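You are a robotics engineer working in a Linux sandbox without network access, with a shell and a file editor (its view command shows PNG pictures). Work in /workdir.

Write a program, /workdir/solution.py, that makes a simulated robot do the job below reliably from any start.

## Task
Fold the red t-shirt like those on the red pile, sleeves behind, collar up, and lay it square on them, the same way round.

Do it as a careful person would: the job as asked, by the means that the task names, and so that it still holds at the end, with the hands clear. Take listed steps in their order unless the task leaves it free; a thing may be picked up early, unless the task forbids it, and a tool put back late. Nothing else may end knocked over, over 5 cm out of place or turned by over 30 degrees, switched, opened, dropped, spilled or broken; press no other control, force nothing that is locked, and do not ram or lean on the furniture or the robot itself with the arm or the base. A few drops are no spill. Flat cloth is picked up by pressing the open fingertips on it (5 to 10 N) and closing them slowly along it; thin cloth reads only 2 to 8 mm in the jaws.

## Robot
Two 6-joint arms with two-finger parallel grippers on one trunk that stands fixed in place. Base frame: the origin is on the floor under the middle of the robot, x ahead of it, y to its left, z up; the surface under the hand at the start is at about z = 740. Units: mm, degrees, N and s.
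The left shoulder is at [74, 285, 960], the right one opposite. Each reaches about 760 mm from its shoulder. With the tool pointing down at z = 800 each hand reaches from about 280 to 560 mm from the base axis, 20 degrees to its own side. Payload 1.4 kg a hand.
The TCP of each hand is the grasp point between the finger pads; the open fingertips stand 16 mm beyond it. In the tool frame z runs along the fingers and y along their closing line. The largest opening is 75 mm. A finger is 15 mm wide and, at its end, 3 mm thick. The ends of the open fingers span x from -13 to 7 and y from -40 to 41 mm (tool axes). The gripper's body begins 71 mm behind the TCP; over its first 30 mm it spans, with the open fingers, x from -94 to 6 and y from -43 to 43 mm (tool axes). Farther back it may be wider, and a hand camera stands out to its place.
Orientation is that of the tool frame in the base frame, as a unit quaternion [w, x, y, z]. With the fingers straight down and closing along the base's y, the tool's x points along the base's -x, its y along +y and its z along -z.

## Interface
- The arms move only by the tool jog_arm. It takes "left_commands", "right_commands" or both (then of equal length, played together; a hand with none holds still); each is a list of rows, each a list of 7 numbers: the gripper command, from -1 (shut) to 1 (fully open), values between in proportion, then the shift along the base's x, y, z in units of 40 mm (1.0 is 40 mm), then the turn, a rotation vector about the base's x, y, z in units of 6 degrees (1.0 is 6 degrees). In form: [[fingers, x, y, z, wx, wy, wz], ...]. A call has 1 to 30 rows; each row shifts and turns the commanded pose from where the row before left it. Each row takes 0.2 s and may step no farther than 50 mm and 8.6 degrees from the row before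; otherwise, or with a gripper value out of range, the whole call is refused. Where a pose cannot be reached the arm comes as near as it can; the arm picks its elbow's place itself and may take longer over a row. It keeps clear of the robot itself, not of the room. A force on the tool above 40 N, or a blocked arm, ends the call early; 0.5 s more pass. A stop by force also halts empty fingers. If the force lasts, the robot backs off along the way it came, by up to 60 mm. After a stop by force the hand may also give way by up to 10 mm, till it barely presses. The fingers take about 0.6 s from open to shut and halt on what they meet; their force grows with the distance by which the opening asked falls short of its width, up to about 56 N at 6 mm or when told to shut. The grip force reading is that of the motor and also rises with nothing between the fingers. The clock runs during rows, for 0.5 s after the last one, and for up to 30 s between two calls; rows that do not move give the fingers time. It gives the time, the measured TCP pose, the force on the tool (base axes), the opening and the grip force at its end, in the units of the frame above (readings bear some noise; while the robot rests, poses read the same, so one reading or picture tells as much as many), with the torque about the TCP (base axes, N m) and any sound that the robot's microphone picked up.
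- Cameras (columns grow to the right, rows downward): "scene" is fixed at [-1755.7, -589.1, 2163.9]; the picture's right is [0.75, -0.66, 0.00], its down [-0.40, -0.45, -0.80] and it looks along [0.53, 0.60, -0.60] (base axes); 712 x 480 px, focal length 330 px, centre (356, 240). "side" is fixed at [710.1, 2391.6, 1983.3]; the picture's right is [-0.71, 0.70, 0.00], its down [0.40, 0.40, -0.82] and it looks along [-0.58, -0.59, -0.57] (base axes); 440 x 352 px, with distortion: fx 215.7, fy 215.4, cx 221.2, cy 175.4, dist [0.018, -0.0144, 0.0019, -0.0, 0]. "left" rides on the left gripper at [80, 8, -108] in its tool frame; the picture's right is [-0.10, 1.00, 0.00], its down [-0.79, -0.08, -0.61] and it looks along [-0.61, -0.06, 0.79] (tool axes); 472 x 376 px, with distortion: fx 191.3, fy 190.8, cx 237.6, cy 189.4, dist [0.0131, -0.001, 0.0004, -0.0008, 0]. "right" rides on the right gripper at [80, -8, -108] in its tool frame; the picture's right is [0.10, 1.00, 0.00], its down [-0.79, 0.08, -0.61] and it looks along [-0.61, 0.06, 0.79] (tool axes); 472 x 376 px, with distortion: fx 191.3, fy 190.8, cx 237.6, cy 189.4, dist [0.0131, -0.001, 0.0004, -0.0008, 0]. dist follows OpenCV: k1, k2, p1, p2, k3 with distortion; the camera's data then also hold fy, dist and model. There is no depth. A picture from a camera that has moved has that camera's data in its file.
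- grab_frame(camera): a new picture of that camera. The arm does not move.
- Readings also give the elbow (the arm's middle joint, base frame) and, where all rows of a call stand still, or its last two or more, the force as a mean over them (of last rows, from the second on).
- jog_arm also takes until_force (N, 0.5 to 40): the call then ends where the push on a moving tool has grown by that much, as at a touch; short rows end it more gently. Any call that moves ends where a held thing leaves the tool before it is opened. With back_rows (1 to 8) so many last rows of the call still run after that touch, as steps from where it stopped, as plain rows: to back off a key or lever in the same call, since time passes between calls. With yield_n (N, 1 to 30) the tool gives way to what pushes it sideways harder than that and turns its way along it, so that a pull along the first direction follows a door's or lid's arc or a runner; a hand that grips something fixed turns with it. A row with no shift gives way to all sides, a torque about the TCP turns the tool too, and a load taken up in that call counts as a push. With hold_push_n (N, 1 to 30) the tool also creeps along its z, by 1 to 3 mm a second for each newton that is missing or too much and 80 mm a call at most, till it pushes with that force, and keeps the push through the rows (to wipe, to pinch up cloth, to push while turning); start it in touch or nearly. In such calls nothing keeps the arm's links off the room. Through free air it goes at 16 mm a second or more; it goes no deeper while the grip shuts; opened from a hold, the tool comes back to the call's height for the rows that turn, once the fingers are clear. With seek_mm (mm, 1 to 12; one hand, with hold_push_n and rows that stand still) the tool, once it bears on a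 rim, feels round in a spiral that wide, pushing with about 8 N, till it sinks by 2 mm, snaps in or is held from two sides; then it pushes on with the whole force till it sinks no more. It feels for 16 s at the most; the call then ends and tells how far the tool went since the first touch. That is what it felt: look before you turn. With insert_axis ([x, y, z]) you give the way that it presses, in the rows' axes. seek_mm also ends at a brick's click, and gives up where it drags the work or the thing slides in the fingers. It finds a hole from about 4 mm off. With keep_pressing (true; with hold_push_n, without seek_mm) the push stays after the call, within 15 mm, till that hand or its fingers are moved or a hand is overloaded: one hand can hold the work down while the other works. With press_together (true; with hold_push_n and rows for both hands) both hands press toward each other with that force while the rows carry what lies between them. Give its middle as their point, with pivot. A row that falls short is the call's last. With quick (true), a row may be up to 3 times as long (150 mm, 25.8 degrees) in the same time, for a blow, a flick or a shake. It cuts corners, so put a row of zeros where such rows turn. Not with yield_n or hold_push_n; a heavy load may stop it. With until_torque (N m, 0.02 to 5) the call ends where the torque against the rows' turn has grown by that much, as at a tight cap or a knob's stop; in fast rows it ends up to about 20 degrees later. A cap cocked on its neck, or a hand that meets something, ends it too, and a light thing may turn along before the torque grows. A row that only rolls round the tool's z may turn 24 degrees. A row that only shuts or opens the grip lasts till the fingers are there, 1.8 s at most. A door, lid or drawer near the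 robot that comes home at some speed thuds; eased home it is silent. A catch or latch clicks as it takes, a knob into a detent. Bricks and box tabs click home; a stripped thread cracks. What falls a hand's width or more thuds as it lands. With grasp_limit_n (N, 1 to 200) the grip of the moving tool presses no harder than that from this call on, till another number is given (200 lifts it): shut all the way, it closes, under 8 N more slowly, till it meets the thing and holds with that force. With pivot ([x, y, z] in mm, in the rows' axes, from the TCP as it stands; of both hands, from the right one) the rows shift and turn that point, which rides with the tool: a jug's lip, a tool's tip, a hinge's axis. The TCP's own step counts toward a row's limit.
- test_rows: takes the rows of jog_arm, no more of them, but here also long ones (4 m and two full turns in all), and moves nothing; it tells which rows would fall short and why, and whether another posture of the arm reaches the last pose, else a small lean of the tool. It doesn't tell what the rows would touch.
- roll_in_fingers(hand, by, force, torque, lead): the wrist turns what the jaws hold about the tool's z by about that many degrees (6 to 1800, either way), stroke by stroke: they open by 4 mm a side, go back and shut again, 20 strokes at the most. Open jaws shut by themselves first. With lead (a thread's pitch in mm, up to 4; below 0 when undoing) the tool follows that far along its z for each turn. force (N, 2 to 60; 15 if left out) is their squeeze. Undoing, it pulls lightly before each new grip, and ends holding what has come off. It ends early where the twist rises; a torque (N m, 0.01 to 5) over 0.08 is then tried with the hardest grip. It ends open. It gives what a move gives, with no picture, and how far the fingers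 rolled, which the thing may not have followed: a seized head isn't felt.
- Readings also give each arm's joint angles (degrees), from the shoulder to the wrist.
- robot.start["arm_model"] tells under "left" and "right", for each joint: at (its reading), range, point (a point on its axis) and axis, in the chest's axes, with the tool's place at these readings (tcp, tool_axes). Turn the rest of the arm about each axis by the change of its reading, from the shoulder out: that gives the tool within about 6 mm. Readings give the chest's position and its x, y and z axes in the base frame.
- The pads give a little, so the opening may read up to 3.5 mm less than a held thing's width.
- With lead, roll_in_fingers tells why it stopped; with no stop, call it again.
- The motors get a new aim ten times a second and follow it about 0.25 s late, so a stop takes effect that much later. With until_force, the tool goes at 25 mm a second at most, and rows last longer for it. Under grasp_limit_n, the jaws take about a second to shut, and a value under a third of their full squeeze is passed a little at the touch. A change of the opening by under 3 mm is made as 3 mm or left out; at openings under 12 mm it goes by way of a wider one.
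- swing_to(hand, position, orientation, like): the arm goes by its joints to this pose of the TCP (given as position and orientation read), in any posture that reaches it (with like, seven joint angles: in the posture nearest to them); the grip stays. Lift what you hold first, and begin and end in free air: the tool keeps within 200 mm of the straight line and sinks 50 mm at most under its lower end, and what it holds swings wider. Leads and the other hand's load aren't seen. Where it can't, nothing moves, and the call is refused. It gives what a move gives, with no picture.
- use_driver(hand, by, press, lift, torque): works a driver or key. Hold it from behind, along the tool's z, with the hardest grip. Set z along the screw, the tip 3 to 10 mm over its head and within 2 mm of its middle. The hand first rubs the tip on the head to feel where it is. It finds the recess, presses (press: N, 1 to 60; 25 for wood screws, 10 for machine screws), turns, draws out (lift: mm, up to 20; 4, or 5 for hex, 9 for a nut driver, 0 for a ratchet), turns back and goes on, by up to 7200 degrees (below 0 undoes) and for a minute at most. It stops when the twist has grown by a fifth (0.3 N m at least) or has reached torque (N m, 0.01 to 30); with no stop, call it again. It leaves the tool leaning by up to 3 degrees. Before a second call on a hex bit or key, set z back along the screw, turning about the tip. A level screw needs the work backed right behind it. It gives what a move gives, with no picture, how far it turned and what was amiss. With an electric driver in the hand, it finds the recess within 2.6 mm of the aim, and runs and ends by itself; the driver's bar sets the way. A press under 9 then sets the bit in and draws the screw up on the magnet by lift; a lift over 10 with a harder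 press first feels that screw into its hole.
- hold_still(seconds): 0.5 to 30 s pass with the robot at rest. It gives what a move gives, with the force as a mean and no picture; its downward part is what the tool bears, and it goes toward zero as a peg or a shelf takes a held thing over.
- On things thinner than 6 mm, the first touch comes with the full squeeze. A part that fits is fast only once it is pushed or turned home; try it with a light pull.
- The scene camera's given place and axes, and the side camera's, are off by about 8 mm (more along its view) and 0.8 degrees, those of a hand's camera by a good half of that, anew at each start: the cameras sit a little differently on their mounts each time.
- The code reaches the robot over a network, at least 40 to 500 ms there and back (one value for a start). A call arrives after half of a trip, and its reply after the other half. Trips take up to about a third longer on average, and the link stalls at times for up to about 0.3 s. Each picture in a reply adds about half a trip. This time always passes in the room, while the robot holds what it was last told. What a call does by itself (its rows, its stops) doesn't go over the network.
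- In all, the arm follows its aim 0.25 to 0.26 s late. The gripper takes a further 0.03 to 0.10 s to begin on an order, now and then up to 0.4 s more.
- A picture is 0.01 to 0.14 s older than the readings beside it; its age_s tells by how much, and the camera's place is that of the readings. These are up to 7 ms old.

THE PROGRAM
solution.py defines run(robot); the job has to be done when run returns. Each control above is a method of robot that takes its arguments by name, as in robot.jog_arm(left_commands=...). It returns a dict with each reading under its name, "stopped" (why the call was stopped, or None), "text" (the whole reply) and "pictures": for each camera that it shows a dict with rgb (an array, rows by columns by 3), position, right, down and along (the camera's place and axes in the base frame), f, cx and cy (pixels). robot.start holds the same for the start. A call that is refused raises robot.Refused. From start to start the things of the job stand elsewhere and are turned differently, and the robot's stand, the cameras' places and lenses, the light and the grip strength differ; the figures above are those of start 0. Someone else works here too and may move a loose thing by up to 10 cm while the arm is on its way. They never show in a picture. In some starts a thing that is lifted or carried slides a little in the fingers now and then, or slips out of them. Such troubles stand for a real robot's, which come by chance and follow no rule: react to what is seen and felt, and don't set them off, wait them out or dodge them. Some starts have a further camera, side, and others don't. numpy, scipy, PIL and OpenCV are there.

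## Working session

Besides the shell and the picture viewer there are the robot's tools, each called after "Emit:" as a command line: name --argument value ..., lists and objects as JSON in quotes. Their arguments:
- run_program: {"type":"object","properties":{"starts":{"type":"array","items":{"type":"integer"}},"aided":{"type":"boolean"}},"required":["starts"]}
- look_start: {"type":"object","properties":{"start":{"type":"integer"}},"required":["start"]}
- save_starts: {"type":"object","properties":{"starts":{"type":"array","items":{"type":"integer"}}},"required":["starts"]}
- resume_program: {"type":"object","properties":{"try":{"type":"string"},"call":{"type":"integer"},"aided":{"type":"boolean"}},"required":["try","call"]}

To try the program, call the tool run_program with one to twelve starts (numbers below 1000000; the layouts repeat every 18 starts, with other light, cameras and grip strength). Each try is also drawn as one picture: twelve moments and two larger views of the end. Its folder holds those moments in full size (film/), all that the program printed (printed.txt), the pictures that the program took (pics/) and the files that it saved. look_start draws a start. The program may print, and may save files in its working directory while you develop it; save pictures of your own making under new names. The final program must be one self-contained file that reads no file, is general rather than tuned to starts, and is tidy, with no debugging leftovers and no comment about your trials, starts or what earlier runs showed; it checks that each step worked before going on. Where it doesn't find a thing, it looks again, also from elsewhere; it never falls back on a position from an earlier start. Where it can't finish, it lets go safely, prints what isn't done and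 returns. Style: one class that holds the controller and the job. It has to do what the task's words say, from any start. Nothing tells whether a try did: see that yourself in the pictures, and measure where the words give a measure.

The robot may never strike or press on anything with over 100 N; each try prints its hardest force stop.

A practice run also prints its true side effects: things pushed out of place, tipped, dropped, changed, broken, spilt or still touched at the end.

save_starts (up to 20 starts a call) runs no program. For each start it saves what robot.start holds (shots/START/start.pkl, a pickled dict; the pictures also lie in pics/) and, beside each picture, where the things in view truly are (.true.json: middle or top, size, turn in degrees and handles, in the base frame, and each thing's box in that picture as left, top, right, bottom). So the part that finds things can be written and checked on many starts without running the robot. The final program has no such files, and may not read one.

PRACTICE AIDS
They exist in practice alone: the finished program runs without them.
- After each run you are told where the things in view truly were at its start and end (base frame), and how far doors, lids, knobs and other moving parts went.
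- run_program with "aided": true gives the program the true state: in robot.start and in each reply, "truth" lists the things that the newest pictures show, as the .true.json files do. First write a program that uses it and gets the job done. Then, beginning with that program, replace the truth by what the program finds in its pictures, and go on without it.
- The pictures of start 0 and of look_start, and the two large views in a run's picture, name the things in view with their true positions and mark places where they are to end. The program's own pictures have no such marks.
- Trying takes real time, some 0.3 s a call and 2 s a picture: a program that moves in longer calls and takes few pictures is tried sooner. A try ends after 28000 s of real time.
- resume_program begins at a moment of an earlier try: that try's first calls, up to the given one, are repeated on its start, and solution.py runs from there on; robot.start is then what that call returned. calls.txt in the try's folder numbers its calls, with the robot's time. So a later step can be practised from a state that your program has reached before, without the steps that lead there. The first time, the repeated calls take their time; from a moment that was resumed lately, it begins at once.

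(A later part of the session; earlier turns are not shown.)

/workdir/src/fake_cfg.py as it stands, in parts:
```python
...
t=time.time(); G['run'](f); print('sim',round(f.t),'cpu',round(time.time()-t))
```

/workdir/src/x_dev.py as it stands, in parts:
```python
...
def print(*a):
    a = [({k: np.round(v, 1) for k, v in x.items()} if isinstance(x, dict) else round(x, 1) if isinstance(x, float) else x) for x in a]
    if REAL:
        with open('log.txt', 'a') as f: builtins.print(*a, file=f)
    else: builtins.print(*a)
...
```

```bash
cd /workdir; sed -n 520,1020p solution.py
```

```text
    def bearing(self, hand, point):
        return heading_of(point - self.arms[hand]["points"][0])

    def solve(self, hand, point, axes, joints=None):
        if joints is None:
            joints = np.radians([-self.bearing(hand, point), 20, 90, 50, 90, 0])
        return inverse(self.arms[hand], point - FINGERTIP * axes[:, 2], axes, joints)

    def reaches(self, hand, point, axes, slack=0.03):
        got, got_axes = self.fingertips(hand, self.solve(hand, point, axes))
        return np.linalg.norm(got - point) < 1 and np.linalg.norm(rotation_vector(got_axes @ axes.T)) < slack

    def pose(self, hand, point, yaw, least_lean=0):
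        """A pose at the point, leant away from the shoulder as little as it takes."""
        point = np.asarray(point, float)
        for lean in range(least_lean, 126, 5):
            axes = tool_axes(yaw, lean, self.bearing(hand, point))
            if self.reaches(hand, point, axes):
                break
        return point, axes

    def pinch_pose(self, hand, point, yaw, most_lean=48):
        """A pose with both fingertips on the surface at the point, as near to upright and to the yaw as can be.

        Pressed down, the fingertips slide a little away from the shoulder. Leant further, the camera would touch.
        """
        bearing = self.bearing(hand, point)
        options = [(lean, share * (bearing - yaw))
                   for lean in range(0, most_lean + 1, 3) for share in (0, 0.15, 0.3, 0.5, 0.75, 1)]
        for lean, swing in sorted(options, key=lambda option: option[0] + abs(option[1])):
            tip = point - 5 * axes_of(bearing)[0] + 7 * np.sin(np.radians(lean)) * UP
            axes = tool_axes(yaw + swing, lean)
            if self.reaches(hand, tip - 15 * UP, axes) and self.reaches(hand, tip + 12 * UP, axes):
                return tip, axes
        return None

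    def view_pose(self, hand, x, y, z=1050, yaw=0, lean=8):
        return vec(x, y, z), tool_axes(yaw, lean, self.bearing(hand, vec(x, y, z)) if yaw else 0)

    def both(self, points, yaws, least_lean=0, **options):
        """A stop for both hands."""
        leans = np.broadcast_to(least_lean, 2)
        return {**{hand: self.pose(hand, *wanted) for hand, *wanted in zip(HANDS, points, yaws, leans)}, **options}

    def shifted(self, poses, by, **options):
        return {**{hand: (point + by, axes) for hand, (point, axes) in poses.items()}, **options}

    # ---- motion

    def plan(self, stop, hands):
        """Rows of true joint angles and finger gaps that lead from the last aim to a stop."""
        ways, count = {}, stop.get("rows", 1)
        for hand in hands:
            point, axes = self.aimed(hand)
            goal = self.fingertips(hand, self.solve(hand, *stop[hand])) if hand in stop else (point, axes)
            shift, turn = goal[0] - point, rotation_vector(goal[1] @ axes.T)
            needed = max(np.linalg.norm(shift) / stop.get("pace", 45), np.degrees(np.linalg.norm(turn)) / 7.5)
            ways[hand], count = (point, axes, shift, turn), max(count, int(np.ceil(needed)))
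        rows = [{} for _ in range(count)]
        for hand, (point, axes, shift, turn) in ways.items():
            wanted = np.broadcast_to(stop.get("gap", self.gaps[hand]), 2)[HANDS.index(hand)]
            gaps = np.linspace(self.gaps[hand], wanted if hand in stop else self.gaps[hand], count + 1)
            for n, row in enumerate(rows, 1):
                if hand in stop:
                    pose = point + shift * n / count, rotation(turn * n / count) @ axes
                    self.aims[hand] = self.solve(hand, *pose, self.aims[hand])
                row[hand] = self.aims[hand], gaps[n]
            self.gaps[hand] = gaps[-1]
        return rows

    def commands(self, row):
        """The jog_arm rows (mostly one) that take the commanded poses to a planned row."""
        steps, count = {}, 1
        for hand, (joints, gap) in row.items():
            place, axes = forward(self.arms[hand], joints - self.joint_error(hand, joints))[:2]
            shift, turn = place - self.sent[hand][0], np.degrees(rotation_vector(axes @ self.sent[hand][1].T))
            steps[hand], self.sent[hand] = (min(gap / 37.5 - 1, 1.0), shift, turn), (place, axes)
            count = max(count, 1 + int(max(np.linalg.norm(shift) / 49.5, np.linalg.norm(turn) / 8.5)))
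        return [{hand: [grip, *(shift / 40 / count), *(turn / 6 / count)]
                 for hand, (grip, shift, turn) in steps.items()}] * count

    def jog(self, rows):
        self.state = self.robot.jog_arm(**{f"{hand}_commands": [row[hand] for row in rows] for hand in rows[0]})

    def distance_to(self, row):
        return sum(np.linalg.norm(self.fingertips(hand, joints)[0] - self.fingertips(hand)[0])
                   + abs(gap - self.state[f"{hand}_gripper_width"]) for hand, (joints, gap) in row.items())

    def move(self, *stops, tries=3):
        """Go through the stops, seeing that held cloth stays held. A move that is cut short is taken up again."""
        hands = [hand for hand in HANDS if any(hand in stop for stop in stops)] or HANDS
        track = [(number, row, command) for number, stop in enumerate(stops)
                 for row in self.plan(stop, hands) for command in self.commands(row)]
        for first in range(0, len(track), 30):
            part = track[first:first + 30]
            self.jog([command for _, _, command in part])
            cut_short = self.state["stopped"] or "out of reach" in self.state["text"]
            dropped = [hand for hand in self.holding if not self.has_cloth(hand)]
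            if not cut_short and not dropped:
                continue
            self.start_from_readings()
            number, row, _ = min(part, key=lambda entry: self.distance_to(entry[1]))
            self.gaps.update({hand: gap for hand, (_, gap) in row.items()})
            if dropped:
                raise RuntimeError(f"the shirt slipped out of the {dropped[0]} hand")
            if tries == 0:
                raise RuntimeError(f"the arms were stopped: {self.state['stopped'] or 'out of reach'}")
            rest = stops[number + (not self.state["stopped"]):]
            if rest:
                self.move(*rest, tries=tries - 1)
            return

    # ---- looking

    def picture(self, hand):
        camera = self.robot.grab_frame(camera=hand)["pictures"][hand]
        return corrected(camera, camera_errors(self.arms[hand], self.joints(hand), camera) @ self.errors[hand])

    def look(self, **places):
        """Pictures from above the table, with the hands at these places (the arguments of view_pose)."""
        self.move({**{hand: self.view_pose(hand, *place) for hand, place in places.items()}, "gap": 8})
        return [self.picture(hand) for hand in places]

    def survey(self, y, height, span=(-np.inf, np.inf)):
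        """The red shape nearest to this y, from views of the nearer hand; if it sees none, from other places too."""
        hand, other = HANDS if y > 0 else HANDS[::-1]
        side, cameras = 1 if y > 0 else -1, []
        self.move({other: self.view_pose(other, 260, -side * 330, 1000)})
        for spread, reach in ((120, 408), (260, 470)):
            places = [(255, side * np.clip(abs(y) + shift, 60, 540), 1030, 0, 3) for shift in (spread, -spread)]
            cameras += [self.look(**{hand: place})[0] for place in places + [(reach, y, 1090, 0, 28)]]
            shapes = red_shapes(cameras, height, span)
            if shapes:
                return min(shapes, key=lambda shape: abs(middle_y(shape) - y))
        raise RuntimeError("no red cloth is to be seen where it should lie")

    def calibrate(self):
        """Find the joints' and the camera mounts' errors from views of the table; give those views."""
        views = [((282, 280), (282, -120)),
                 ((408, 280, 1096, 0, 28), (408, -120, 1096, 0, 28)),
                 ((520, 200, 865, -12, 15), (520, -200, 865, 12, 15)),
                 ((400, 200, 964, 80, 5), (400, -200, 964, -80, 5)),
                 ((400, 380, 844, -90, 0), (400, -200, 844, 90, 0)),
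                 ((282, 130), (282, -400))]
        cameras, design = [], np.zeros((2 * len(views), 6, 48 + 12 * len(views)))
        for left, right in views:
            for side, camera in enumerate(self.look(left=left, right=right)):
                n, hand = len(cameras), HANDS[side]
                design[n, :, 24 * side:24 * side + 24] = camera_errors(self.arms[hand], self.joints(hand), camera)
                design[n, :, 48 + 6 * n:54 + 6 * n] = np.eye(6)
                cameras.append(camera)
        offsets = [1.2, 0.7, 0.7, 1.5, 1.2, 2]
        sag = [0.01, 0.05, 0.1, 0.5, 0.5, 0.5]
        backlash = [0.01, 0.1, 0.1, 0.4, 0.4, 0.4]
        per_arm = np.r_[np.radians(offsets + sag + backlash + [0.3] * 3), [2.5] * 3]
        per_picture = np.r_[np.radians([0.15] * 3), [1.0] * 3]
        terms = fit_errors(cameras, design, np.r_[np.tile(per_arm, 2), np.tile(per_picture, len(cameras))])
        for side, hand in enumerate(HANDS):
            self.errors[hand] = terms[24 * side:24 * side + 24]
            self.aims[hand] = self.aims[hand] + self.joint_error(hand, self.aims[hand])
        return [corrected(camera, rows @ terms) for camera, rows in zip(cameras, design)]

    # ---- handling cloth

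    def hover(self, poses, gap, *expected):
        """Bring the open fingers over these poses, and see that each (shape, height) still lies where it was."""
        if not all(poses.values()):
            raise RuntimeError("the hands cannot reach the cloth")
        self.move(self.shifted(poses, 70 * UP, gap=gap))
        cameras = [self.picture(hand) for hand in HANDS if expected]
        if not all(still_there(cameras, *thing) for thing in expected):
            raise RuntimeError("the cloth has been moved")

    def pinch(self, poses, least=0.5):
        """Press the open fingertips on the cloth and close them slowly; give the points that they hold.

        Fingers that catch nothing, or less than the least thickness, spread the cloth again and press harder.
        """
        gaps, trying = [self.gaps[hand] for hand in HANDS], poses
        for attempt, depth in enumerate((15, 21, 27)):
            rows = int(max(gaps[HANDS.index(hand)] for hand in trying) / 6.5)
            if attempt == 0:
                self.move(self.shifted(poses, 12 * UP, pace=35), self.shifted(poses, -12 * UP, rows=2))
            else:
                self.move(self.shifted(trying, -12 * UP, gap=gaps, rows=rows), {"rows": 2})
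            self.move(self.shifted(trying, (2 - depth) * UP), self.shifted(trying, -depth * UP, gap=0, rows=rows),
                      {"rows": 2})
            trying = {hand: pose for hand, pose in poses.items() if not self.has_cloth(hand, least)}
            if not trying:
                break
        if not all(self.has_cloth(hand) for hand in poses):
            raise RuntimeError("the fingers did not get hold of the cloth")
        self.holding += tuple(poses)
        return np.array([self.fingertips(hand)[0] for hand in poses])

    def stretch(self):
        """Draw the hands apart until the cloth between them is taut; give their level distance."""
        (left, left_axes), (right, right_axes) = (self.aimed(hand) for hand in HANDS)
        way = unit(at_height(left - right, 0))
        for extra in range(6, 50, 6):
            self.move({"left": (left + extra * way, left_axes), "right": (right - extra * way, right_axes)})
            if (self.lag("left") - self.lag("right")) @ way < -11:
                break
        return (self.fingertips("left")[0] - self.fingertips("right")[0]) @ way

    def let_go(self, sweep=0 * UP, gap=24):
        """Open the fingers, slide them off the cloth by the sweep and draw them back."""
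        poses, self.holding = {hand: self.aimed(hand) for hand in HANDS}, ()
        back = [{hand: (point + sweep + by * (UP - axes[:, 2]) / 2, axes) for hand, (point, axes) in poses.items()}
                for by in (0, 30, 110)]
        self.move({**poses, "gap": gap}, {"rows": 2}, {**back[0], "pace": 10}, {**back[1], "pace": 20}, back[2])

    def put_down(self):
        """After a mishap: lay what a hand still holds on the table, open the fingers and lift them clear."""
        self.start_from_readings()
        self.holding = ()
        for hand, side in zip(HANDS, (1, -1)):
            if self.has_cloth(hand) and self.gaps[hand] == 0 and self.aimed(hand)[0][2] > TABLE + 100:
                ends = np.array([vec(400, 330, TABLE + 20), vec(400, -20, TABLE + 20)])
                self.move(self.both(ends + 560 * UP, (0, 0)), self.both(ends + [120, -40 * side, 300], (0, 0), pace=30),
                          self.both(ends, (0, 0), pace=30))
        self.let_go()

    # ---- spreading the shirt and folding its hem under

    def spread_out(self, heap, y):
        """Hang the shirt up by its hem's corners and lay it face up around this y, the hem toward the robot."""
        found = hem_corners(heap)
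        if not found:
            raise RuntimeError("the corners of the hem are not to be seen")
        (tip, hem, seam), (corner, other_hem, other_seam) = found
        yaws = vec(heading_of(seam) + 90, heading_of(other_hem) - 90)
        poses = {"left": self.pinch_pose("left", at_height(tip + 10 * hem + 25 * seam, TABLE), yaws[0])}
        for inward, most_lean in ((11, 36), (25, 39), (35, 42), (45, 45), (52, 48)):
            point = at_height(corner + 22 * other_hem + inward * other_seam, TABLE)
            poses["right"] = self.pinch_pose("right", point, yaws[1], most_lean)
            if poses["right"]:
                break
        self.hover(poses, 38, (heap, TABLE + 4))
        held = self.pinch(poses)

        shear = 71 - inward         # the left hand holds this much farther from the hem than the right one
        drop, hanging = np.array([-shear * UP, 0 * UP]), (80, 0)
        self.move(self.both(held + [[0, -20, 150], [-40, -40, 150]], yaws + [20, 0]),
                  self.both(bar(vec(430, y, 1050), 350), (60, 10)),
                  self.both(bar(vec(400, y, 1440), 390) + drop, hanging, 90))
        width = self.stretch()
        self.move(*[self.both(bar(vec(x, y, z), width) + drop, hanging, 100, pace=30)
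                    for x, z in ((520, 1430), (620, 1405), (670, 1350), (700, 1230 + shear))], {"rows": 2})

        ends, lengths = bar(vec(285, y, TABLE + 15), width) - [[0, 0, 0], [shear, 0, 0]], (430, 430 + shear)
        self.move(*[self.both(ends + np.outer(lengths, [1 - share, 0, (1 - share ** 1.15) ** (1 / 1.15)]), hanging,
                              pace=30 if share < 0.9 else 18) for share in (0.15, 0.35, 0.6, 0.8, 0.93, 1)])
        self.let_go()

    def fold_hem(self, shirt):
        """Lift the shirt by its seams below the print and draw it down on the table, so that the hem trails under."""
        along, left = axes_of(1.3)      # the spread shirt's weave runs a little askew
        middle = at_height(shirt["print"].mean(0), TABLE)
        middle += (print_start(shirt, along) - BELOW_PRINT - middle @ along) * along
        low, high = extent(shirt, middle, left)
        poses = {hand: self.pinch_pose(hand, middle + offset * left, 90)
                 for hand, offset in zip(HANDS, (high - 16, low + 16))}
        self.hover(poses, 40, (shirt, TABLE + 5))
        held = self.pinch(poses)

        width = max(np.linalg.norm(held[0] - held[1]), 395)
        self.move(self.both(held + 160 * UP, (90, 90)), self.both(bar(vec(540, SHIRT_Y - 40, 1150), width), (80, 90)))
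        ends = bar(vec(286, SHIRT_Y, TABLE + 12), self.stretch(), WORK_HEADING)
        stops = [self.both(ends + ahead * axes_of(WORK_HEADING)[0] + height * UP, (80, 90),
                           pace=30 if ahead > 20 else 18) for ahead, height in HEM_PATH]
        self.move(stops[0], {"rows": 4}, *stops[1:])
        self.let_go()

    # ---- sliding the pile

    def find_pile(self, y, top):
        """Measure the pile near this y. Its left side may touch the shirt, so its print gives its middle line."""
        shape = self.survey(y, top, (-np.inf, y + 200))
        pile = {**rectangle(shape, y + 90), "shape": shape, "top": top}
        if top == PILE_TOP and shows_print(shape):
            left = axes_of(pile["heading"])[1]
            pile["foot"] += (at_height(shape["print"].mean(0), 0) - pile["foot"]) @ left * left
        if abs(pile["foot"][1] - y) > 200 or not 290 < pile["length"] < 430:
            raise RuntimeError("the pile is not to be seen where it should stand")
        self.pile = pile

    def pushing_poses(self, contacts, side):
        """Poses of the right hand against the pile's side at these (point, heading), and the fingers' gap; else None.

        The fingertips lead a little. For a far pile the fingers also lean ahead, and then stand closer together.
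        """
        leads, cost, slack = ((5, 2, -1, -4), 4, 0.03) if side > 0 else ((5, 12, 20), 1.5, 0.2)
        options = [(ahead, lead) for ahead in range(0, 49, 4) for lead in leads]
        for ahead, lead in sorted(options, key=lambda option: option[0] + cost * abs(option[1] - 5)):
            gap, poses = np.clip(8 / np.sin(np.radians(ahead + 0.1)), 14, 64), []
            for point, heading in contacts:
                along, left = axes_of(heading)
                lean = rotation(np.radians(side * lead) * along) @ rotation(-np.radians(ahead) * left)
                axes = lean @ tool_axes(heading - 90 * side)
                lowest = min((axes @ [x, y * (gap / 2 + 3), 0])[2] for x in (-13, 7) for y in (-1, 1))
                poses.append((at_height(point - 7 * axes[:, 0], TABLE - lowest), axes))
            if all(self.reaches("right", *pose, slack) for pose in (poses[1], poses[-2])):
                return poses, gap
        return None

    def push(self, travel, turn, clearance):
        """Slide the pile's middle by the travel (mostly sideways) and turn it; False if the fingers come down on it."""
        along, left = axes_of(self.pile["heading"] + turn / 2)
        side = np.sign(travel @ left)

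        def contact(share, distance):
            heading = self.pile["heading"] + share * turn
            ahead, aside = axes_of(heading)
            return middle_of(self.pile) + share * travel + offset * ahead - side * distance * aside, heading

        for _ in range(8):
            # Pushed off its middle, the pile turns.
            offset = (125 ** 2 * np.radians(turn) * side - 140 * travel @ along) / abs(travel @ left)
            offset = np.clip(offset, -100, 100)
            way = [(0, clearance), (0, 160), (0.08, 132), (0.3, 132), (0.6, 132), (1, 132), (1, 165)]
            found = self.pushing_poses([contact(*place) for place in way], side)
            if found:
                break
            travel = travel + 0.12 * abs(travel @ left) * along
        else:
            raise RuntimeError("the right hand cannot reach the side of the pile")

        (first, *strokes, last), gap = [{"right": pose} for pose in found[0]], found[1]
        self.move(self.shifted(first, 120 * UP, gap=gap), self.shifted(first, 50 * UP), {**first, "pace": 20},
                  {"rows": 1})
        if self.lag("right")[2] > 11:
            self.move(self.shifted(first, 120 * UP))
            return False
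        # A far-stretched arm rises as it pushes. Pressed on the table, the fingertips stay at the lowest shirt.
        press, level = 4 + (side > 0) * 16 * np.hypot(*first["right"][1][:2, 2]), np.inf
        for stroke in strokes:
            self.move(self.shifted(stroke, -press * UP, pace=20))
            height = self.fingertips("right")[0][2]
            level = min(level, height)
            press = min(press + max(0, height - level - 3), 28)
        self.move({**last, "pace": 20}, self.shifted(last, 120 * UP))
        return True

    def move_pile(self, goal):
        """Push the pile, stroke by stroke and with a look after each, to the goal (a foot and a heading)."""
        clearance = 190
        for _ in range(8):
            along, left = axes_of(self.pile["heading"])
            travel = middle_of(goal) - middle_of(self.pile)
            sideways = abs(travel @ left)
            if sideways < 20:
                return
            share = 1 / np.ceil(sideways / 170)
            lengthways = np.clip(1.3 * travel @ along, -sideways / 2, sideways / 2)
            travel = share * (travel @ left * left + lengthways * along)
            turn = np.clip(share * (goal["heading"] - self.pile["heading"]), -sideways / 8, sideways / 8)
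            if not self.push(travel, turn, clearance):
                clearance, travel = clearance + 25, 0 * UP
            self.find_pile(self.pile["foot"][1] + travel[1], self.pile["top"])
        raise RuntimeError("the pile does not go where it is pushed")

    # ---- folding the sides under, onto the pile

    def pinch_side(self, shirt):
        """Take the halved shirt where its right side is to fold; give how far beyond its foot the left hand holds."""
        box = rectangle(shirt)
        along, left = axes_of(box["heading"])
        chest, tips = at_height(shirt["print"].mean(0), TABLE), collar_tips(shirt, along, left)
        heading = box["heading"] if tips is None else heading_of(tips.mean(0) - chest[:2])
        axis, across = axes_of(heading)

        def at_near_edge(aside):
            point = chest - aside * across
            return point - (point - box["foot"]) @ along / (axis @ along) * axis

        aside = np.add(PINCH_ASIDE, np.divide(PINCH_GAP, 2))
        near = at_near_edge(aside[0]) + PINCH_AHEAD[0] * axis
        far = at_near_edge(0) + PINCH_AHEAD[1] * axis - aside[1] * across

        poses = {"right": self.pinch_pose("right", far, heading)}
        self.move({"left": self.view_pose("left", 280, 330, 950)})
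        self.hover(poses, PINCH_GAP[1], (shirt, TABLE + 10))
        held = self.pinch(poses, least=4)[0]    # this thick with the hem, which lies below
        self.move({"right": (held + 12 * UP, tool_axes(heading + 25, 36, 60)), "pace": 10})     # room for the left
        poses = {"left": self.pinch_pose("left", near, heading + 5)}
        self.hover(poses, PINCH_GAP[0])
        return (self.pinch(poses)[0] - at_near_edge(0)) @ axis

    def fold_onto_pile(self, inset):
        """Let the hanging shirt down on the pile, first leftward, then back to the right: each side trails under."""
        heading, foot = self.pile["heading"], at_height(self.pile["foot"], PILE_TOP + 6)
        along, left = axes_of(heading)
        yaws = (heading + 5, heading)
        held = np.array([self.fingertips(hand)[0] for hand in HANDS])
        span, pull = np.linalg.norm(held[1] - held[0]), 0

        def line(aside, height, twist, roll=0):
            """The hands' places. The shirt hangs a little toward the robot, and is shorter from the far hand."""
            middle = foot + (inset + 2 + span / 2 + 0.06 * height) * along + aside * left + height * UP
            inward = unit(roll * left - (1 - roll) * UP)
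            return bar(middle, span + pull, heading - twist + 90) + np.outer([0, 5], inward)

        def low(aside, height, twist, roll=0):
            """A stop with the far hand rolled outward by this share, so that its fingers lie along the cloth."""
            near, far = line(aside, height, twist, roll)
            axes = rotation(np.radians(55 * roll) * along) @ tool_axes(heading, 20 - 8 * roll)
            return {"left": self.pose("left", near, yaws[0], 45), "right": (far, axes),
                    "pace": 25 if height > 80 else 15}

        self.move(self.both(held + [0, 20, 150], (heading + 5, heading + 25), (0, 35)),
                  self.both(line(310, 400, 10), (heading + 5, heading + 15)), self.both(line(170, 555, 16), yaws))
        span, pull = self.stretch(), 12
        high = [self.both(line(*place), yaws, (lean, 0), pace=25) for place, lean in zip(LOWERING, (0, 0, 0, 45))]
        self.move(high[0], {"rows": 10}, *high[1:], *[low(*place) for place in LEFTWARD], {"rows": 3})
        self.move(*[low(*place, roll=np.clip((145 - place[0]) / 200, 0, 1)) for place in RIGHTWARD])
        self.let_go(-14 * left, 16)

    # ---- the job

    def find_things(self):
        """Calibrate, and tell the shirt from the pile that stands to its right; give the shirt."""
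        cameras = self.calibrate()
        for y in (None, -150, 150):
            if y is not None:
                cameras += self.look(left=(400, y + 230, 1090, 0, 20), right=(400, y - 230, 1090, 0, 20))
            flat, raised = red_shapes(cameras, TABLE + 4), red_shapes(cameras, PILE_TOP)
            if len(flat) > 1 and raised:
                self.pile = {**rectangle(min(raised, key=middle_y)), "top": PILE_TOP}
                return max(flat, key=middle_y)
        raise RuntimeError("the shirt and the pile are not both to be seen")

    def find_shirt(self, y, height):
        return self.survey(y, height, (self.pile["foot"][1] + 150, np.inf))

    def fold(self, shirt):
        """Take the shirt on from the stage that it is in. The look after each step tells whether it worked."""
        y = max(90, self.pile["foot"][1] + 447 + 340 * max(0, np.sin(np.radians(self.pile["heading"]))))
        shirt = shirt or self.find_shirt(y, TABLE + 5)
        if stage_of(shirt) == "heap":
            self.spread_out(shirt, y)
            shirt = self.find_shirt(y, TABLE + 5)
        if stage_of(shirt) == "spread":
            self.fold_hem(shirt)
            shirt = self.find_shirt(SHIRT_Y, TABLE + 10)
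        if stage_of(shirt) != "halved":
            raise RuntimeError("the shirt does not lie flat and face up")
        self.find_pile(self.pile["foot"][1], PILE_TOP)
        self.home = self.home or self.pile
        self.move_pile(WORK_PLACE)
        self.fold_onto_pile(self.pinch_side(self.find_shirt(SHIRT_Y, TABLE + 10)))

    def stack_shirt(self):
        shirt = self.find_things()
        for tries_left in (3, 2, 1, 0):
            try:
                self.fold(shirt)
                break
            except self.troubles:
                self.put_down()
                shirt = None
                if not tries_left:
                    raise
        below = {**self.home, "foot": self.pile["foot"], "heading": self.pile["heading"]}
        self.find_pile(below["foot"][1], FULL_PILE_TOP)
        fault = stacking_fault(self.pile["shape"], below)
        if fault:
            raise RuntimeError(fault)

    def return_pile(self):
        for tries_left in (2, 1, 0):
            try:
                if self.home:
                    self.move_pile(self.home)
                return
            except self.troubles:
                self.put_down()
                if not tries_left:
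                    raise
                self.find_pile(self.pile["foot"][1], self.pile["top"])

    def work(self):
        for step, goal in ((self.stack_shirt, "the shirt folded neatly on the pile"),
                           (self.return_pile, "the pile back in its place")):
            try:
                step()
            except self.troubles as trouble:
                print(f"Not done: {goal} ({trouble}).")


def run(robot):
    ShirtFolder(robot).work()
```

```bash
cd /workdir/src; sh ../mkfinal; cat > undefined.py <<'EOF'
import symtable, builtins, sys, ast
src=open('/workdir/solution.py').read()
top=symtable.symtable(src,'s','exec')
defined={s.get_name() for s in top.get_symbols() if s.is_assigned() or s.is_imported() or s.is_namespace()}
used=set()
def walk(t):
    for s in t.get_symbols():
        if s.is_global() and s.is_referenced():
            used.add(s.get_name())
            if s.get_name() not in defined and not hasattr(builtins,s.get_name()):
                print('undefined',s.get_name(),'in',t.get_name())
        if t.get_type()=='function' and s.is_local() and not s.is_referenced() and s.get_name() not in('_','self') and not s.get_name().startswith('.'):
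            inner=any(s.get_name() in [x.get_name() for x in c.get_symbols()] for c in t.get_children())
            if not inner: print('unused local',s.get_name(),'in',t.get_name())
    for c in t.get_children(): walk(c)
walk(top)
print('unused globals',defined-used-{s.get_name() for s in top.get_symbols() if s.is_referenced()})
tree=ast.parse(src)
cls=[n for n in tree.body if isinstance(n,ast.ClassDef)][0]
meths={n.name for n in cls.body if isinstance(n,ast.FunctionDef)}
attrs={n.attr for n in ast.walk(cls) if isinstance(n,ast.Attribute) and isinstance(n.value,ast.Name) and n.value.id=='self' and isinstance(n.ctx,ast.Store)}
loads={n.attr for n in ast.walk(cls) if isinstance(n,ast.Attribute) and isinstance(n.value,ast.Name) and n.value.id=='self' and isinstance(n.ctx,ast.Load)}
print('missing attrs',loads-meths-attrs); print('unused',(meths|attrs)-loads)
EOF
python3 undefined.py; cat fake.py | head -120; cat y_cfg.py; cat x_dev.py
```

```text
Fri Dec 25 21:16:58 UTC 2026
unused local turn in corrected
unused local grain_weight in fit_errors
unused local points in fit_errors
unused local values in fit_errors
unused local weights in fit_errors
unused local rays in fit_errors
unused local along in evenly
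unused local by in shifted
unused local hands in move
unused local hand in survey
unused local least in pinch
unused local sweep in let_go
unused local by in let_go
unused local ends in spread_out
unused local lengths in spread_out
unused local ends in fold_hem
unused local leads in pushing_poses
unused local contact in push
unused local low in fold_onto_pile
unused globals {'run'}
missing attrs set()
unused {'work', '__init__'}
# offline dry run: follows the rows exactly, fakes the shapes and reports clearances
import sys,pickle,json,glob,os
os.environ['S']=sys.argv[1]
G={}; exec(open('/workdir/solution.py').read(),G); globals().update({k:v for k,v in G.items() if k not in('__name__','print')})
A=np.array
def segd(p,q,r,s):
    t=np.linspace(0,1,9)[:,None]; a=p+(q-p)*t; b=r+(s-r)*t
    return np.linalg.norm(a[:,None]-b[None],axis=2).min()
def caps(arm,q):
    p,R,P,Ax=forward(arm,q)
    return [(P[0],P[1],45),(P[1],P[2],42),(P[2],P[3],42),(P[3],p+R@A([-44,0,-150]),45),(p+R@A([-44,0,-150]),p+R@A([-44,0,-85]),50),(p+R@A([-30,0,-70]),p,22),(p+R@A([0,0,-130]),p+R@A([80,0,-115]),28)]
def clear(arms,q):
    c={h:caps(arms[h],q[h]) for h in HANDS}
    aa,i,j=min((segd(a,b,u,v)-r-t+(18 if 6 in (i,j) else 0),i,j) for i,(a,b,r) in enumerate(c['left']) for j,(u,v,t) in enumerate(c['right']))
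    N='base upper fore wrist body finger cam'.split()
    if aa<38: print('     tight',round(aa),N[i],N[j],*[I(forward(arms[h],q[h])[0])+I([np.degrees(np.arccos(-forward(arms[h],q[h])[1][2,2]))]) for h in HANDS])
    bd=1e9;tb=1e9
    for h in HANDS:
        for a,b,r in c[h][2:]:
            P=a+(b-a)*np.linspace(0,1,5)[:,None]
            bd=min(bd,np.linalg.norm(P-np.clip(P,[-100,-420,830],[110,420,900]),axis=1).min()-r)
        for a,b,r in (c[h][4],c[h][6]): tb=min(tb,min(a[2],b[2])-r-740)
    return aa,bd,tb
class Fake:
    Refused=KeyError
    def __init__(s,n):
        s.start=pickle.load(open(f'/workdir/shots/{n}/start.pkl','rb')); s.L=dict(s.start); s.t=0
        s.arms={h:read_arm(s.start,h) for h in HANDS}; s.q={h:s.arms[h]['at'] for h in HANDS}; s.T={}
        for f in glob.glob(f'/workdir/shots/{n}/pics/*.true.json')+glob.glob(f'/workdir/shots/{n%18+18}/pics/*.true.json'):
            for t in json.load(open(f))['things']: s.T[(t['name'][0],t['centre'][2]>760 and 'neck' not in t)]=t
    def jog_arm(s,**kw):
        L=s.L=dict(s.L); worst=A([1e9]*3); n=len(kw.get('left_commands',kw.get('right_commands'))); assert n<=30; dq=0
        for i in range(n):
            for h in HANDS:
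                if h+'_commands' not in kw: continue
                r=A(kw[h+'_commands'][i]); assert np.linalg.norm(r[1:4])*40<=50 and np.linalg.norm(r[4:])*6<=8.6 and abs(r[0])<=1,r
                p=A(L[h+'_position'])+40*r[1:4]; R=rotation(np.radians(6*r[4:]))@Rotation.from_quat(np.roll(L[h+'_orientation'],-1)).as_matrix()
                L[h+'_position']=list(p); L[h+'_orientation']=list(np.roll(Rotation.from_matrix(R).as_quat(),1)); L[h+'_gripper_width']=max(5,round((r[0]+1)*37.5,1))
                q=inverse(s.arms[h],p,R,s.q[h]); dq=max(dq,np.abs(q-s.q[h]).max()); s.q[h]=q; L[h+'_joint angles']=list(np.insert(np.degrees(q),2,0))
            worst=np.minimum(worst,clear(s.arms,s.q))
        s.t+=n*.2+.5; L['time']=round(s.t,1); L['text']=''
        if n>1 and (os.environ.get('V') or worst[0]<45 or worst[1]<25 or dq>.3): print(f'[{n}: arm {worst[0]:.0f} body {worst[1]:.0f} table {worst[2]:.0f} dq {np.degrees(dq):.0f}]',*[I(L[h+'_position']) for h in HANDS])
        return L
def poly(P,prt=None):
    P=A(P,float); o=evenly(np.vstack([np.linspace(a,b,int(np.linalg.norm(a-b)/2)+1,endpoint=False) for a,b in zip(P,np.roll(P,-1,0))]))
    m=np.zeros(GRID.shape[:2],'u1'); cv2.fillPoly(m,[((P-GRID[0,0,:2])/CELL)[:,::-1].astype('i4')],1)
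    return {'outline':o,'area':GRID[m>0][:,:2],'print':A([prt])+A([(a,b) for a in (-50,0,50) for b in range(-50,50)]+[(a,b) for a in range(-50,50) for b in (-50,50)]) if prt is not None else np.zeros((0,2))}
def placed(foot,h,P,prt=113): u,v=axes_of(h); return poly([(foot+a*u+b*v)[:2] for a,b in P],(foot+prt*u)[:2])
PILE=[(0,-136),(318,-136),(328,-82),(342,-69),(328,-40),(328,40),(342,69),(328,82),(318,136),(0,136)]
HALF=[(0,-222),(290,-222),(335,-82),(350,-69),(335,-40),(335,40),(350,69),(335,82),(290,222),(0,222)]
def scene(f):
    t=f.T.get(('f',True),{'centre':[370,-538,769],'yaw':-91}); h=t['yaw']+90; k=A(f.T[('r',False)]['own_corners'])[:,:2]
    s=unit(k[1]-k[0]); n=A([s[1],-s[0]]); R=lambda a,b:k[0]+a*s+b*n
    return [at_height(t['centre'],0)-182*axes_of(h)[0],h],poly([R(0,0),R(180,25),R(370,0),R(380,70),R(500,60),R(540,330),R(470,330),R(-15,60)])
if __name__=='__main__':
    exec(open('fake_cfg.py').read())
RESUME = None
def configure(d): pass
TEST = None


import os, pickle, time, builtins, traceback
np.set_printoptions(precision=1, suppress=True, linewidth=200, legacy='1.25')
REAL = os.getcwd().startswith('/workdir/runs')
START = int(os.getcwd().split('start')[-1].split('_')[0]) if REAL else int(os.environ.get('S', 0))
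def print(*a):
    a = [({k: np.round(v, 1) for k, v in x.items()} if isinstance(x, dict) else round(x, 1) if isinstance(x, float) else x) for x in a]
    if REAL:
        with open('log.txt', 'a') as f: builtins.print(*a, file=f)
    else: builtins.print(*a)
def I(v): return str([int(round(x)) for x in v]).replace(',', '')
class Spy:
    def __init__(s, r): s.r = r; s.n = 0; s.start = r.start; s.truth = {}
    def __getattr__(s, name):
        if name == 'Refused': return s.r.Refused
        def call(**kw):
            s.n += 1; out = getattr(s.r, name)(**kw)
            for t in out.get('truth', []): s.truth[(t['name'][0], t['centre'][2] > 760 and 'size' in t and 'neck' not in t)] = t
            return out
        return call


def print_lines(shape, heading):
    """The heading, near the given one, at which the print's straight lines stand out most sharply."""
    def sharpness(angle):
        across = shape["print"] @ axes_of(angle)[1][:2]
        counts = ndimage.gaussian_filter1d(np.bincount((across - across.min()).astype(int) + 5).astype(float), 2)
        return (counts ** 2).sum()

    return max(heading + np.arange(-25, 25.1, 0.5), key=sharpness)

def rel(T):
    p=T.get(('f',True)); t=T.get(('r',False))
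    if not p or not t: return ''
    al,le=axes_of(p['yaw']+90); f=lambda q:I([(np.array(q)-p['centre'])@al,(np.array(q)-p['centre'])@le])
    cs=sorted(t['corners'],key=lambda c:np.arctan2((np.array(c)-p['centre'])@le,(np.array(c)-p['centre'])@al))
    return 'REL '+' '.join(n+f(c) for n,c in zip(('NR','FR','FL','NL'),cs))+' neck '+f(t['neck'])+' own '+' '.join(f(c) for c in t['own_corners'])
class Dev(ShirtFolder):
    def __init__(s, robot):
        super().__init__(Spy(robot)); s.t0 = time.time(); s.views = []
    @property
    def T(s): return s.robot.truth.get(('r', False))
    def jog(s, rows):
        super().jog(rows); L = s.state
        extra = [l[:90] for l in L['text'].split('\n') if l and not l.startswith(('time', 'left_', 'right_', 'chest')) and 'joints allow' not in l]
        if REAL and (s.holding or extra or L['stopped'] or min(s.gaps.values()) == 0 or s.fingertips('right')[0][2] < 775):
            print(f"#{s.robot.n} {time.time() - s.t0:.0f}s t{L['time']}", *[f"{h[0]}{I(s.fingertips(h)[0])} e{I(s.lag(h))} w{L[h + '_gripper_width']}" for h in rows[0]], *extra)
    def mark(s, tag):
        print('==', tag, s.robot.n)
        if REAL and s.T:
            s.robot.grab_frame(camera='scene')
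            if tag == 'reverse':
                s.views = []; s.picture('left'); pickle.dump((s.views, 786, None, dict(s.robot.truth)), open(f'mark{s.robot.n:03d}.pkl', 'wb'))
            print('   truth', I(s.T['neck']), *[I(c) for c in s.T['own_corners']])
            if tag.startswith('down'): print('   LAY', tag, rel(s.robot.truth), 'top', s.T['top_z'])
    def stretch(s):
        out = super().stretch(); s.mark('hang'); return out
    def put_down(s):
        print('!! MISHAP', traceback.format_exc()); super().put_down()
    def survey(s, y, height, *a):
        s.views = []; out = super().survey(y, height, *a)
        if not REAL: return out
        pickle.dump((s.views, height, out, dict(s.robot.truth)), open(f'view{s.robot.n:03d}.pkl', 'wb'))
        print(f'   view{s.robot.n:03d}', stage_of(out), rectangle(out), *[(I(t['neck']) + ' '.join(I(c) for c in t['own_corners']) + f" open {t['lies_open']} top {t['top_z']}") if 'neck' in t else (I(t['centre']), t['yaw'] + 90) for t in s.robot.truth.values()])
        if height > 780: print('  ', rel(s.robot.truth))
        return out
    def picture(s, hand):
        c = super().picture(hand); s.views.append(c); return c
    def calibrate(s):
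        c = super().calibrate(); pickle.dump((c, 744, None, dict(s.robot.truth)), open('view000.pkl', 'wb'))
        print('   cal', *[np.r_[np.degrees(e[:6]), e[21:]] for e in s.errors.values()]); return c
    def hover(s, poses, *a):
        s.views = []
        try: super().hover(poses, *a)
        finally:
            if REAL and s.views: pickle.dump((s.views, 744, poses, dict(s.robot.truth)), open(f'hover{s.robot.n:03d}.pkl', 'wb'))
    def pinch(s, poses, *a):
        print('   pinch at', *[I(p) + I([heading_of(-R[:, 0]), np.degrees(np.arccos(-R[2, 2]))]) for p, R in poses.values()])
        return super().pinch(poses, *a)
    def push(s, travel, turn, clearance):
        print('   push', middle_of(s.pile), travel, turn, clearance); return super().push(travel, turn, clearance)
    def pushing_poses(s, *a):
        out = super().pushing_poses(*a)
        if out: R = out[0][1][1]; print('   tool z', R[:, 2] * 100, 'gap', out[1], 'from', out[0][0][0], 'reach', ''.join(str(int(s.reaches('right', *p))) for p in out[0]))
        return out
    def spread_out(s, *a): super().spread_out(*a); s.save('spread')
    def fold_hem(s, *a): super().fold_hem(*a); s.save('T1')
    def pinch_side(s, shirt):
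        s.save('pushed', shirt=shirt); box = rectangle(shirt); tips = collar_tips(shirt, *axes_of(box['heading']))
        print('   collar', tips, 'axis', None if tips is None else heading_of(tips.mean(0) - shirt['print'].mean(0)), 'weft', print_lines(shirt, 90) - 90, 'warp', print_lines(shirt, 0))
        return super().pinch_side(shirt)
    def fold_onto_pile(s, inset): super().fold_onto_pile(inset); s.save('laid')
    def save(s, tag, **kw):
        print('== saved', tag, s.robot.n)
        if REAL: pickle.dump(dict(kw, errors=s.errors, arms=s.arms, n=s.robot.n, home=s.home, pile=s.pile), open(f'state_{tag}.pkl', 'wb'))
RUN = int(os.getcwd().split('runs/')[-1][:3]) if REAL else int(os.environ.get('R', 0))
def run(robot):
    st = pickle.load(open(f'/workdir/runs/{RESUME}_start{START}/state_pushed.pkl', 'rb')) if RESUME and REAL else None
    if st and 'arm_model' not in robot.start:
        robot.start['arm_model'] = pickle.load(open(f'/workdir/shots/{START % 18}/start.pkl', 'rb'))['arm_model']
    d = Dev(robot); configure(d)
    try:
        if st:
            d.errors, d.arms, d.robot.n = st['errors'], st['arms'], st['n']; d.start_from_readings(); d.gaps = {h: 8 for h in HANDS}
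            d.robot.grab_frame(camera='scene'); d.home, d.pile = st['home'], st['pile']
            d.fold_onto_pile(d.pinch_side(st['shirt'])); d.find_pile(d.pile['foot'][1], PILE_TOP + 16)
        elif TEST: TEST(d)
        else: d.work()
    except Exception: print(traceback.format_exc())
```

```bash
cd /workdir/src; cat t_cal.py; cat t13.py; ls old/v37; ls ../runs | tail -30
```

```text
import pickle,time,sys
exec(open('a_geo.py').read())
for S in (3,9,12,7):
    model,d0=pickle.load(open(f'/workdir/runs/016_start{S}/cal.pkl','rb'))
    st={'arm_model':model,'chest position':[0,0,960.],'chest axes':np.eye(3)}
    arms={h:read_arm(st,h) for h in HANDS}
    d=[d0[2*k+j] for k in (0,3,5,8,11,12) for j in (0,1)]; N=len(d)
    design=np.zeros((N,6,48+6*N))
    for n,(h,c,q,*_) in enumerate(d):
        o=24*HANDS.index(h); design[n,:,o:o+24]=camera_errors(arms[h],np.radians(q)[JOINTS],c); design[n,:,48+6*n:54+6*n]=np.eye(6)
    spread=np.r_[np.tile(np.r_[np.radians([1.2,.7,.7,1.5,1.2,2,.01,.05,.1,.5,.5,.5,.01,.1,.1,.4,.4,.4,.3,.3,.3]),[2.5]*3],2),np.tile(np.r_[np.radians([.15]*3),[1]*3],N)]
    t=time.time(); th=fit_errors([x[1] for x in d],design,spread); print(S,round(time.time()-t,1),np.degrees(th[:6]).round(2),np.degrees(th[24:30]).round(2),th[21:24].round(1),th[45:48].round(1))
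    T={}
    for e in d0:
        for t in e[5]: T[(t['name'],t['centre'][2]>760)]=t
    pickle.dump(([corrected(x[1],design[n]@th) for n,x in enumerate(d)],list(T.values())),open(f'/tmp/cal{S}.pkl','wb'))
from dv import *
from multiprocessing import Pool
def one(r):
    cams,z,o,T=pickle.load(open(r+'/view000.pkl','rb'))
    S=sorted(red_shapes(cams,744),key=lambda s:s['area'][:,1].mean()); sh=S[-1]
    f=hem_corners(sh); t=T.get(('r',False))
    if not f: return r[14:]+' none'
    (a,h,s),(b,h2,s2)=f
    k=np.array(t['own_corners'])[:,:2]; base=heading_of(k[1]-k[0])
    return f"{r[14:]} n{len(S)} area {len(sh['area'])*4/1000:.0f} dist {np.linalg.norm(a-b):.0f} seam {heading_of(s)-base:.0f} hem2 {(heading_of(h2)-base)%360:.0f} err {a-k[0]} {b-k[1]}"
print('\n'.join(Pool(4).map(one,[r for r in sorted(glob.glob('/workdir/runs/0[23]*')) if os.path.exists(r+'/view000.pkl') and int(r[14:17])>=28])))
a_geo.py
b_see.py
c_ctl.py
d_job.py
solution37.py
x_dev.py
y_full.py
030_start38
030_start45
031_start36
031_start42
031_start45
031_start47
032_start36
032_start37
032_start46
032_start47
033_start37
033_start40
033_start52
033_start53
034_start44
034_start48
034_start49
034_start50
035_start51
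035_start54
035_start63
035_start65
036_start55
036_start59
036_start60
036_start71
037_start56
037_start57
037_start58
037_start61
```

```bash
cd /workdir/src; python3 t_cal.py; sed "s#open('a_geo.py')#open('old/v37/a_geo.py')#" t_cal.py > /tmp/t_cal_old.py; python3 /tmp/t_cal_old.py; sh ../mk; python3 fake.py 2 | tail -40; python3 t13.py; sh ../mkfinal
```

```text
3 7.3 [ 0.17  0.2   0.26 -1.59 -0.77 -0.71] [-0.77  1.13  0.08 -0.48 -1.52 -0.99] [-0.4 -3.5  1.1] [-2.9  0.1  3.2]
9 11.4 [ 1.39 -0.25 -0.18 -0.99  0.42 -0.98] [-1.65  0.23  0.44  1.18 -1.35  1.97] [ 4.4 -1.8 -5. ] [ 4.1 -0.8  2.7]
12 7.2 [-1.34  0.23  0.44  2.07 -0.24  3.96] [ 1.71  0.47 -0.06 -0.29  0.59 -0.19] [-1.3 -1.3  2.1] [-3.   1.3 -0. ]
7 8.2 [ 0.49 -0.11 -0.13 -1.11 -1.25 -2.12] [-0.7  -0.09 -0.39  1.36  0.03  2.97] [ 1.1  3.7 -2.8] [ 6.2  1.2 -9.7]
3 8.3 [ 0.17  0.2   0.26 -1.59 -0.77 -0.71] [-0.77  1.13  0.08 -0.48 -1.52 -0.99] [-0.4 -3.5  1.1] [-2.9  0.1  3.2]
9 7.9 [ 1.39 -0.25 -0.18 -0.99  0.42 -0.98] [-1.65  0.23  0.44  1.18 -1.35  1.97] [ 4.4 -1.8 -5. ] [ 4.1 -0.8  2.7]
12 8.8 [-1.34  0.23  0.44  2.07 -0.24  3.96] [ 1.71  0.47 -0.06 -0.29  0.59 -0.19] [-1.3 -1.3  2.1] [-3.   1.3 -0. ]
7 8.2 [ 0.49 -0.11 -0.13 -1.11 -1.25 -2.12] [-0.7  -0.09 -0.39  1.36  0.03  2.97] [ 1.1  3.7 -2.8] [ 6.2  1.2 -9.7]
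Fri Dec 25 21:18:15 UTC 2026
-- spread_out 16
[12: arm 226 body 190 table 121 dq 23] [492 330 826] [533 2 827]
   pinch at [492 330 740][0 0] [537 3 742][15 18]
[2: arm 268 body 7 table 66 dq 4] [285 293 771] [225 -113 771]
[8: arm 268 body 7 table 66 dq 11] [285 293 881] [225 -113 881]
-- fold_hem 47
   pinch at [413 296 740][90 0] [423 -118 740][90 0]
-- push 82
   tool z [  0.1   8.7 -99.6] gap 64.0 from [ 316.8 -734.4  741.1] reach 0111111
-- push 99
   tool z [  0.3   8.7 -99.6] gap 64.0 from [ 367.5 -619.9  741.1] reach 1111111
-- push 117
   tool z [  0.6   8.7 -99.6] gap 64.0 from [ 415.1 -506.   741.1] reach 1111111
-- pinch_side 140
[13: arm 185 body 155 table 95 dq 24] [278 330 966] [523 98 827]
Traceback (most recent call last):
  File "<string>", line 1116, in run
  File "<string>", line 1005, in work
  File "<string>", line 976, in stack_shirt
  File "<string>", line 970, in fold
  File "<string>", line 9, in w
  File "<string>", line 903, in pinch_side
TypeError: Dev.pinch() got an unexpected keyword argument 'least'

sim 145 cpu 26
028_start36 n2 area 108 dist 360 seam -12 hem2 189 err [22.1 -0.6] [4.4 2. ]
028_start41 n2 area 109 dist 364 seam -12 hem2 189 err [28.  -0.6] [ 9.5 -4.5]
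028_start42 n2 area 107 dist 360 seam -11 hem2 188 err [5.3 3.3] [-12.3   3.6]
028_start45 n2 area 108 dist 360 seam -16 hem2 187 err [ 22.9 -13.4] [-4.1 -9.6]
029_start45 n2 area 107 dist 360 seam -16 hem2 187 err [ 22.  -13.6] [-4.5 -9.6]
029_start9 n2 area 107 dist 360 seam -16 hem2 187 err [ 21.4 -12.6] [-4.4 -8.4]
030_start11 n2 area 108 dist 360 seam -12 hem2 191 err [10.5 14.6] [ 4.7 22. ]
030_start15 n2 area 106 dist 361 seam -10 hem2 187 err [-1.6  3.3] [-16.6   7.1]
030_start38 n2 area 108 dist 363 seam -12 hem2 188 err [8.1 3.5] [-5.8  8.2]
030_start45 n2 area 107 dist 360 seam -16 hem2 188 err [ 23.1 -13.8] [-3.9 -9.4]
031_start36 n2 area 108 dist 359 seam -12 hem2 189 err [21.9 -1. ] [4.4 2.2]
031_start42 n2 area 107 dist 360 seam -11 hem2 188 err [5.3 3.3] [-12.    3.5]
031_start45 n2 area 107 dist 360 seam -15 hem2 187 err [ 22.4 -13.4] [-4.3 -8.9]
031_start47 n2 area 108 dist 361 seam -11 hem2 192 err [ 6.7 19.9] [ 4.3 27. ]
032_start36 n2 area 107 dist 359 seam -12 hem2 188 err [21.8 -1.2] [3.9 1.8]
032_start37 n2 area 108 dist 362 seam -9 hem2 186 err [20.2  5.7] [6.7 5.3]
032_start46 n2 area 108 dist 363 seam -11 hem2 187 err [28.6  2.1] [11.4  3. ]
032_start47 n2 area 107 dist 360 seam -11 hem2 192 err [ 6.5 19.5] [ 4.  27.3]
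033_start37 n2 area 108 dist 363 seam -9 hem2 186 err [20.2  5.6] [6.9 4.9]
033_start40 n2 area 108 dist 364 seam -12 hem2 190 err [5.6 0.7] [-9.5  3.1]
033_start52 n2 area 108 dist 363 seam -8 hem2 188 err [-7.5 16.8] [-10.   22.8]
033_start53 n2 area 106 dist 356 seam -12 hem2 188 err [15.2 -4.1] [-4.3  0.8]
034_start44 n2 area 108 dist 364 seam -9 hem2 188 err [2.5 9.5] [-8.2 10.2]
034_start48 n2 area 108 dist 362 seam -10 hem2 188 err [0.9 7.3] [-8.8 10.6]
034_start49 n2 area 108 dist 365 seam -12 hem2 186 err [26.5 -0.3] [ 7.3 -0.5]
034_start50 n2 area 108 dist 364 seam -12 hem2 191 err [ 7.8 13.5] [ 1.9 18.1]
035_start51 n2 area 108 dist 364 seam -11 hem2 188 err [0.5 1.1] [-13.5   2.4]
035_start54 n2 area 108 dist 359 seam -12 hem2 189 err [21.5 -0.1] [3.7 2.8]
035_start63 n2 area 107 dist 361 seam -15 hem2 187 err [17.8 -8.8] [-6.8 -5.6]
035_start65 n2 area 109 dist 362 seam -10 hem2 193 err [ 6.9 19.6] [ 6.9 26.5]
036_start55 n2 area 108 dist 362 seam -9 hem2 187 err [20.1  5.9] [7.3 5.9]
036_start59 n2 area 108 dist 362 seam -12 hem2 188 err [26.3 -3.1] [ 7.4 -4.6]
036_start60 n2 area 108 dist 358 seam -12 hem2 188 err [ 7.3 -0.5] [-11.2   2.6]
036_start71 n2 area 107 dist 356 seam -12 hem2 188 err [20.9 -7.6] [-0.1 -3.1]
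037_start56 n2 area 108 dist 364 seam -12 hem2 188 err [9.5 6.8] [-5.  10.2]
037_start57 n2 area 107 dist 360 seam -11 hem2 186 err [22.1 -0.2] [ 0.9 -1.2]
037_start58 n2 area 109 dist 365 seam -11 hem2 191 err [2.4 5.4] [-7.4  7.9]
037_start61 n2 area 108 dist 360 seam -11 hem2 187 err [20.6 -2.9] [-0.  -0.8]
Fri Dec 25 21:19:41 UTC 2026
```

```bash
cd /workdir/src; sed -i 's/def pinch(s, poses, \*a):/def pinch(s, poses, *a, **k):/; s/return super().pinch(poses, \*a)/return super().pinch(poses, *a, **k)/' x_dev.py; sh ../mk; python3 fake.py 2 | tail -30; sh ../mkfinal; tail -3 ../solution.py
```

```text
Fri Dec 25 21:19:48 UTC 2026
-- spread_out 16
[12: arm 226 body 190 table 121 dq 23] [492 330 826] [533 2 827]
   pinch at [492 330 740][0 0] [537 3 742][15 18]
[2: arm 268 body 7 table 66 dq 4] [285 293 771] [225 -113 771]
[8: arm 268 body 7 table 66 dq 11] [285 293 881] [225 -113 881]
-- fold_hem 47
   pinch at [413 296 740][90 0] [423 -118 740][90 0]
-- push 82
   tool z [  0.1   8.7 -99.6] gap 64.0 from [ 316.8 -734.4  741.1] reach 0111111
-- push 99
   tool z [  0.3   8.7 -99.6] gap 64.0 from [ 367.5 -619.9  741.1] reach 1111111
-- push 117
   tool z [  0.6   8.7 -99.6] gap 64.0 from [ 415.1 -506.   741.1] reach 1111111
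-- pinch_side 140
[13: arm 185 body 155 table 95 dq 24] [278 330 966] [523 98 827]
   pinch at [533 97 744][-5 39]
   pinch at [274 108 740][0 0]
-- fold_onto_pile 157
[8: arm 510 body 166 table 192 dq 23] [258 330 1016] [254 -301 1046]
-- push 187
   tool z [ 20.  -10.3 -97.4] gap 38.2 from [532.5  -3.4 745.7] reach 0011111
-- push 204
   tool z [ -0.5  -8.7 -99.6] gap 64.0 from [ 483.7 -115.4  741.1] reach 1111111
-- push 221
   tool z [ -0.3  -8.7 -99.6] gap 64.0 from [ 433.5 -227.9  741.1] reach 1111111
sim 238 cpu 41
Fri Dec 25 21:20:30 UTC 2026

def run(robot):
    ShirtFolder(robot).work()
```

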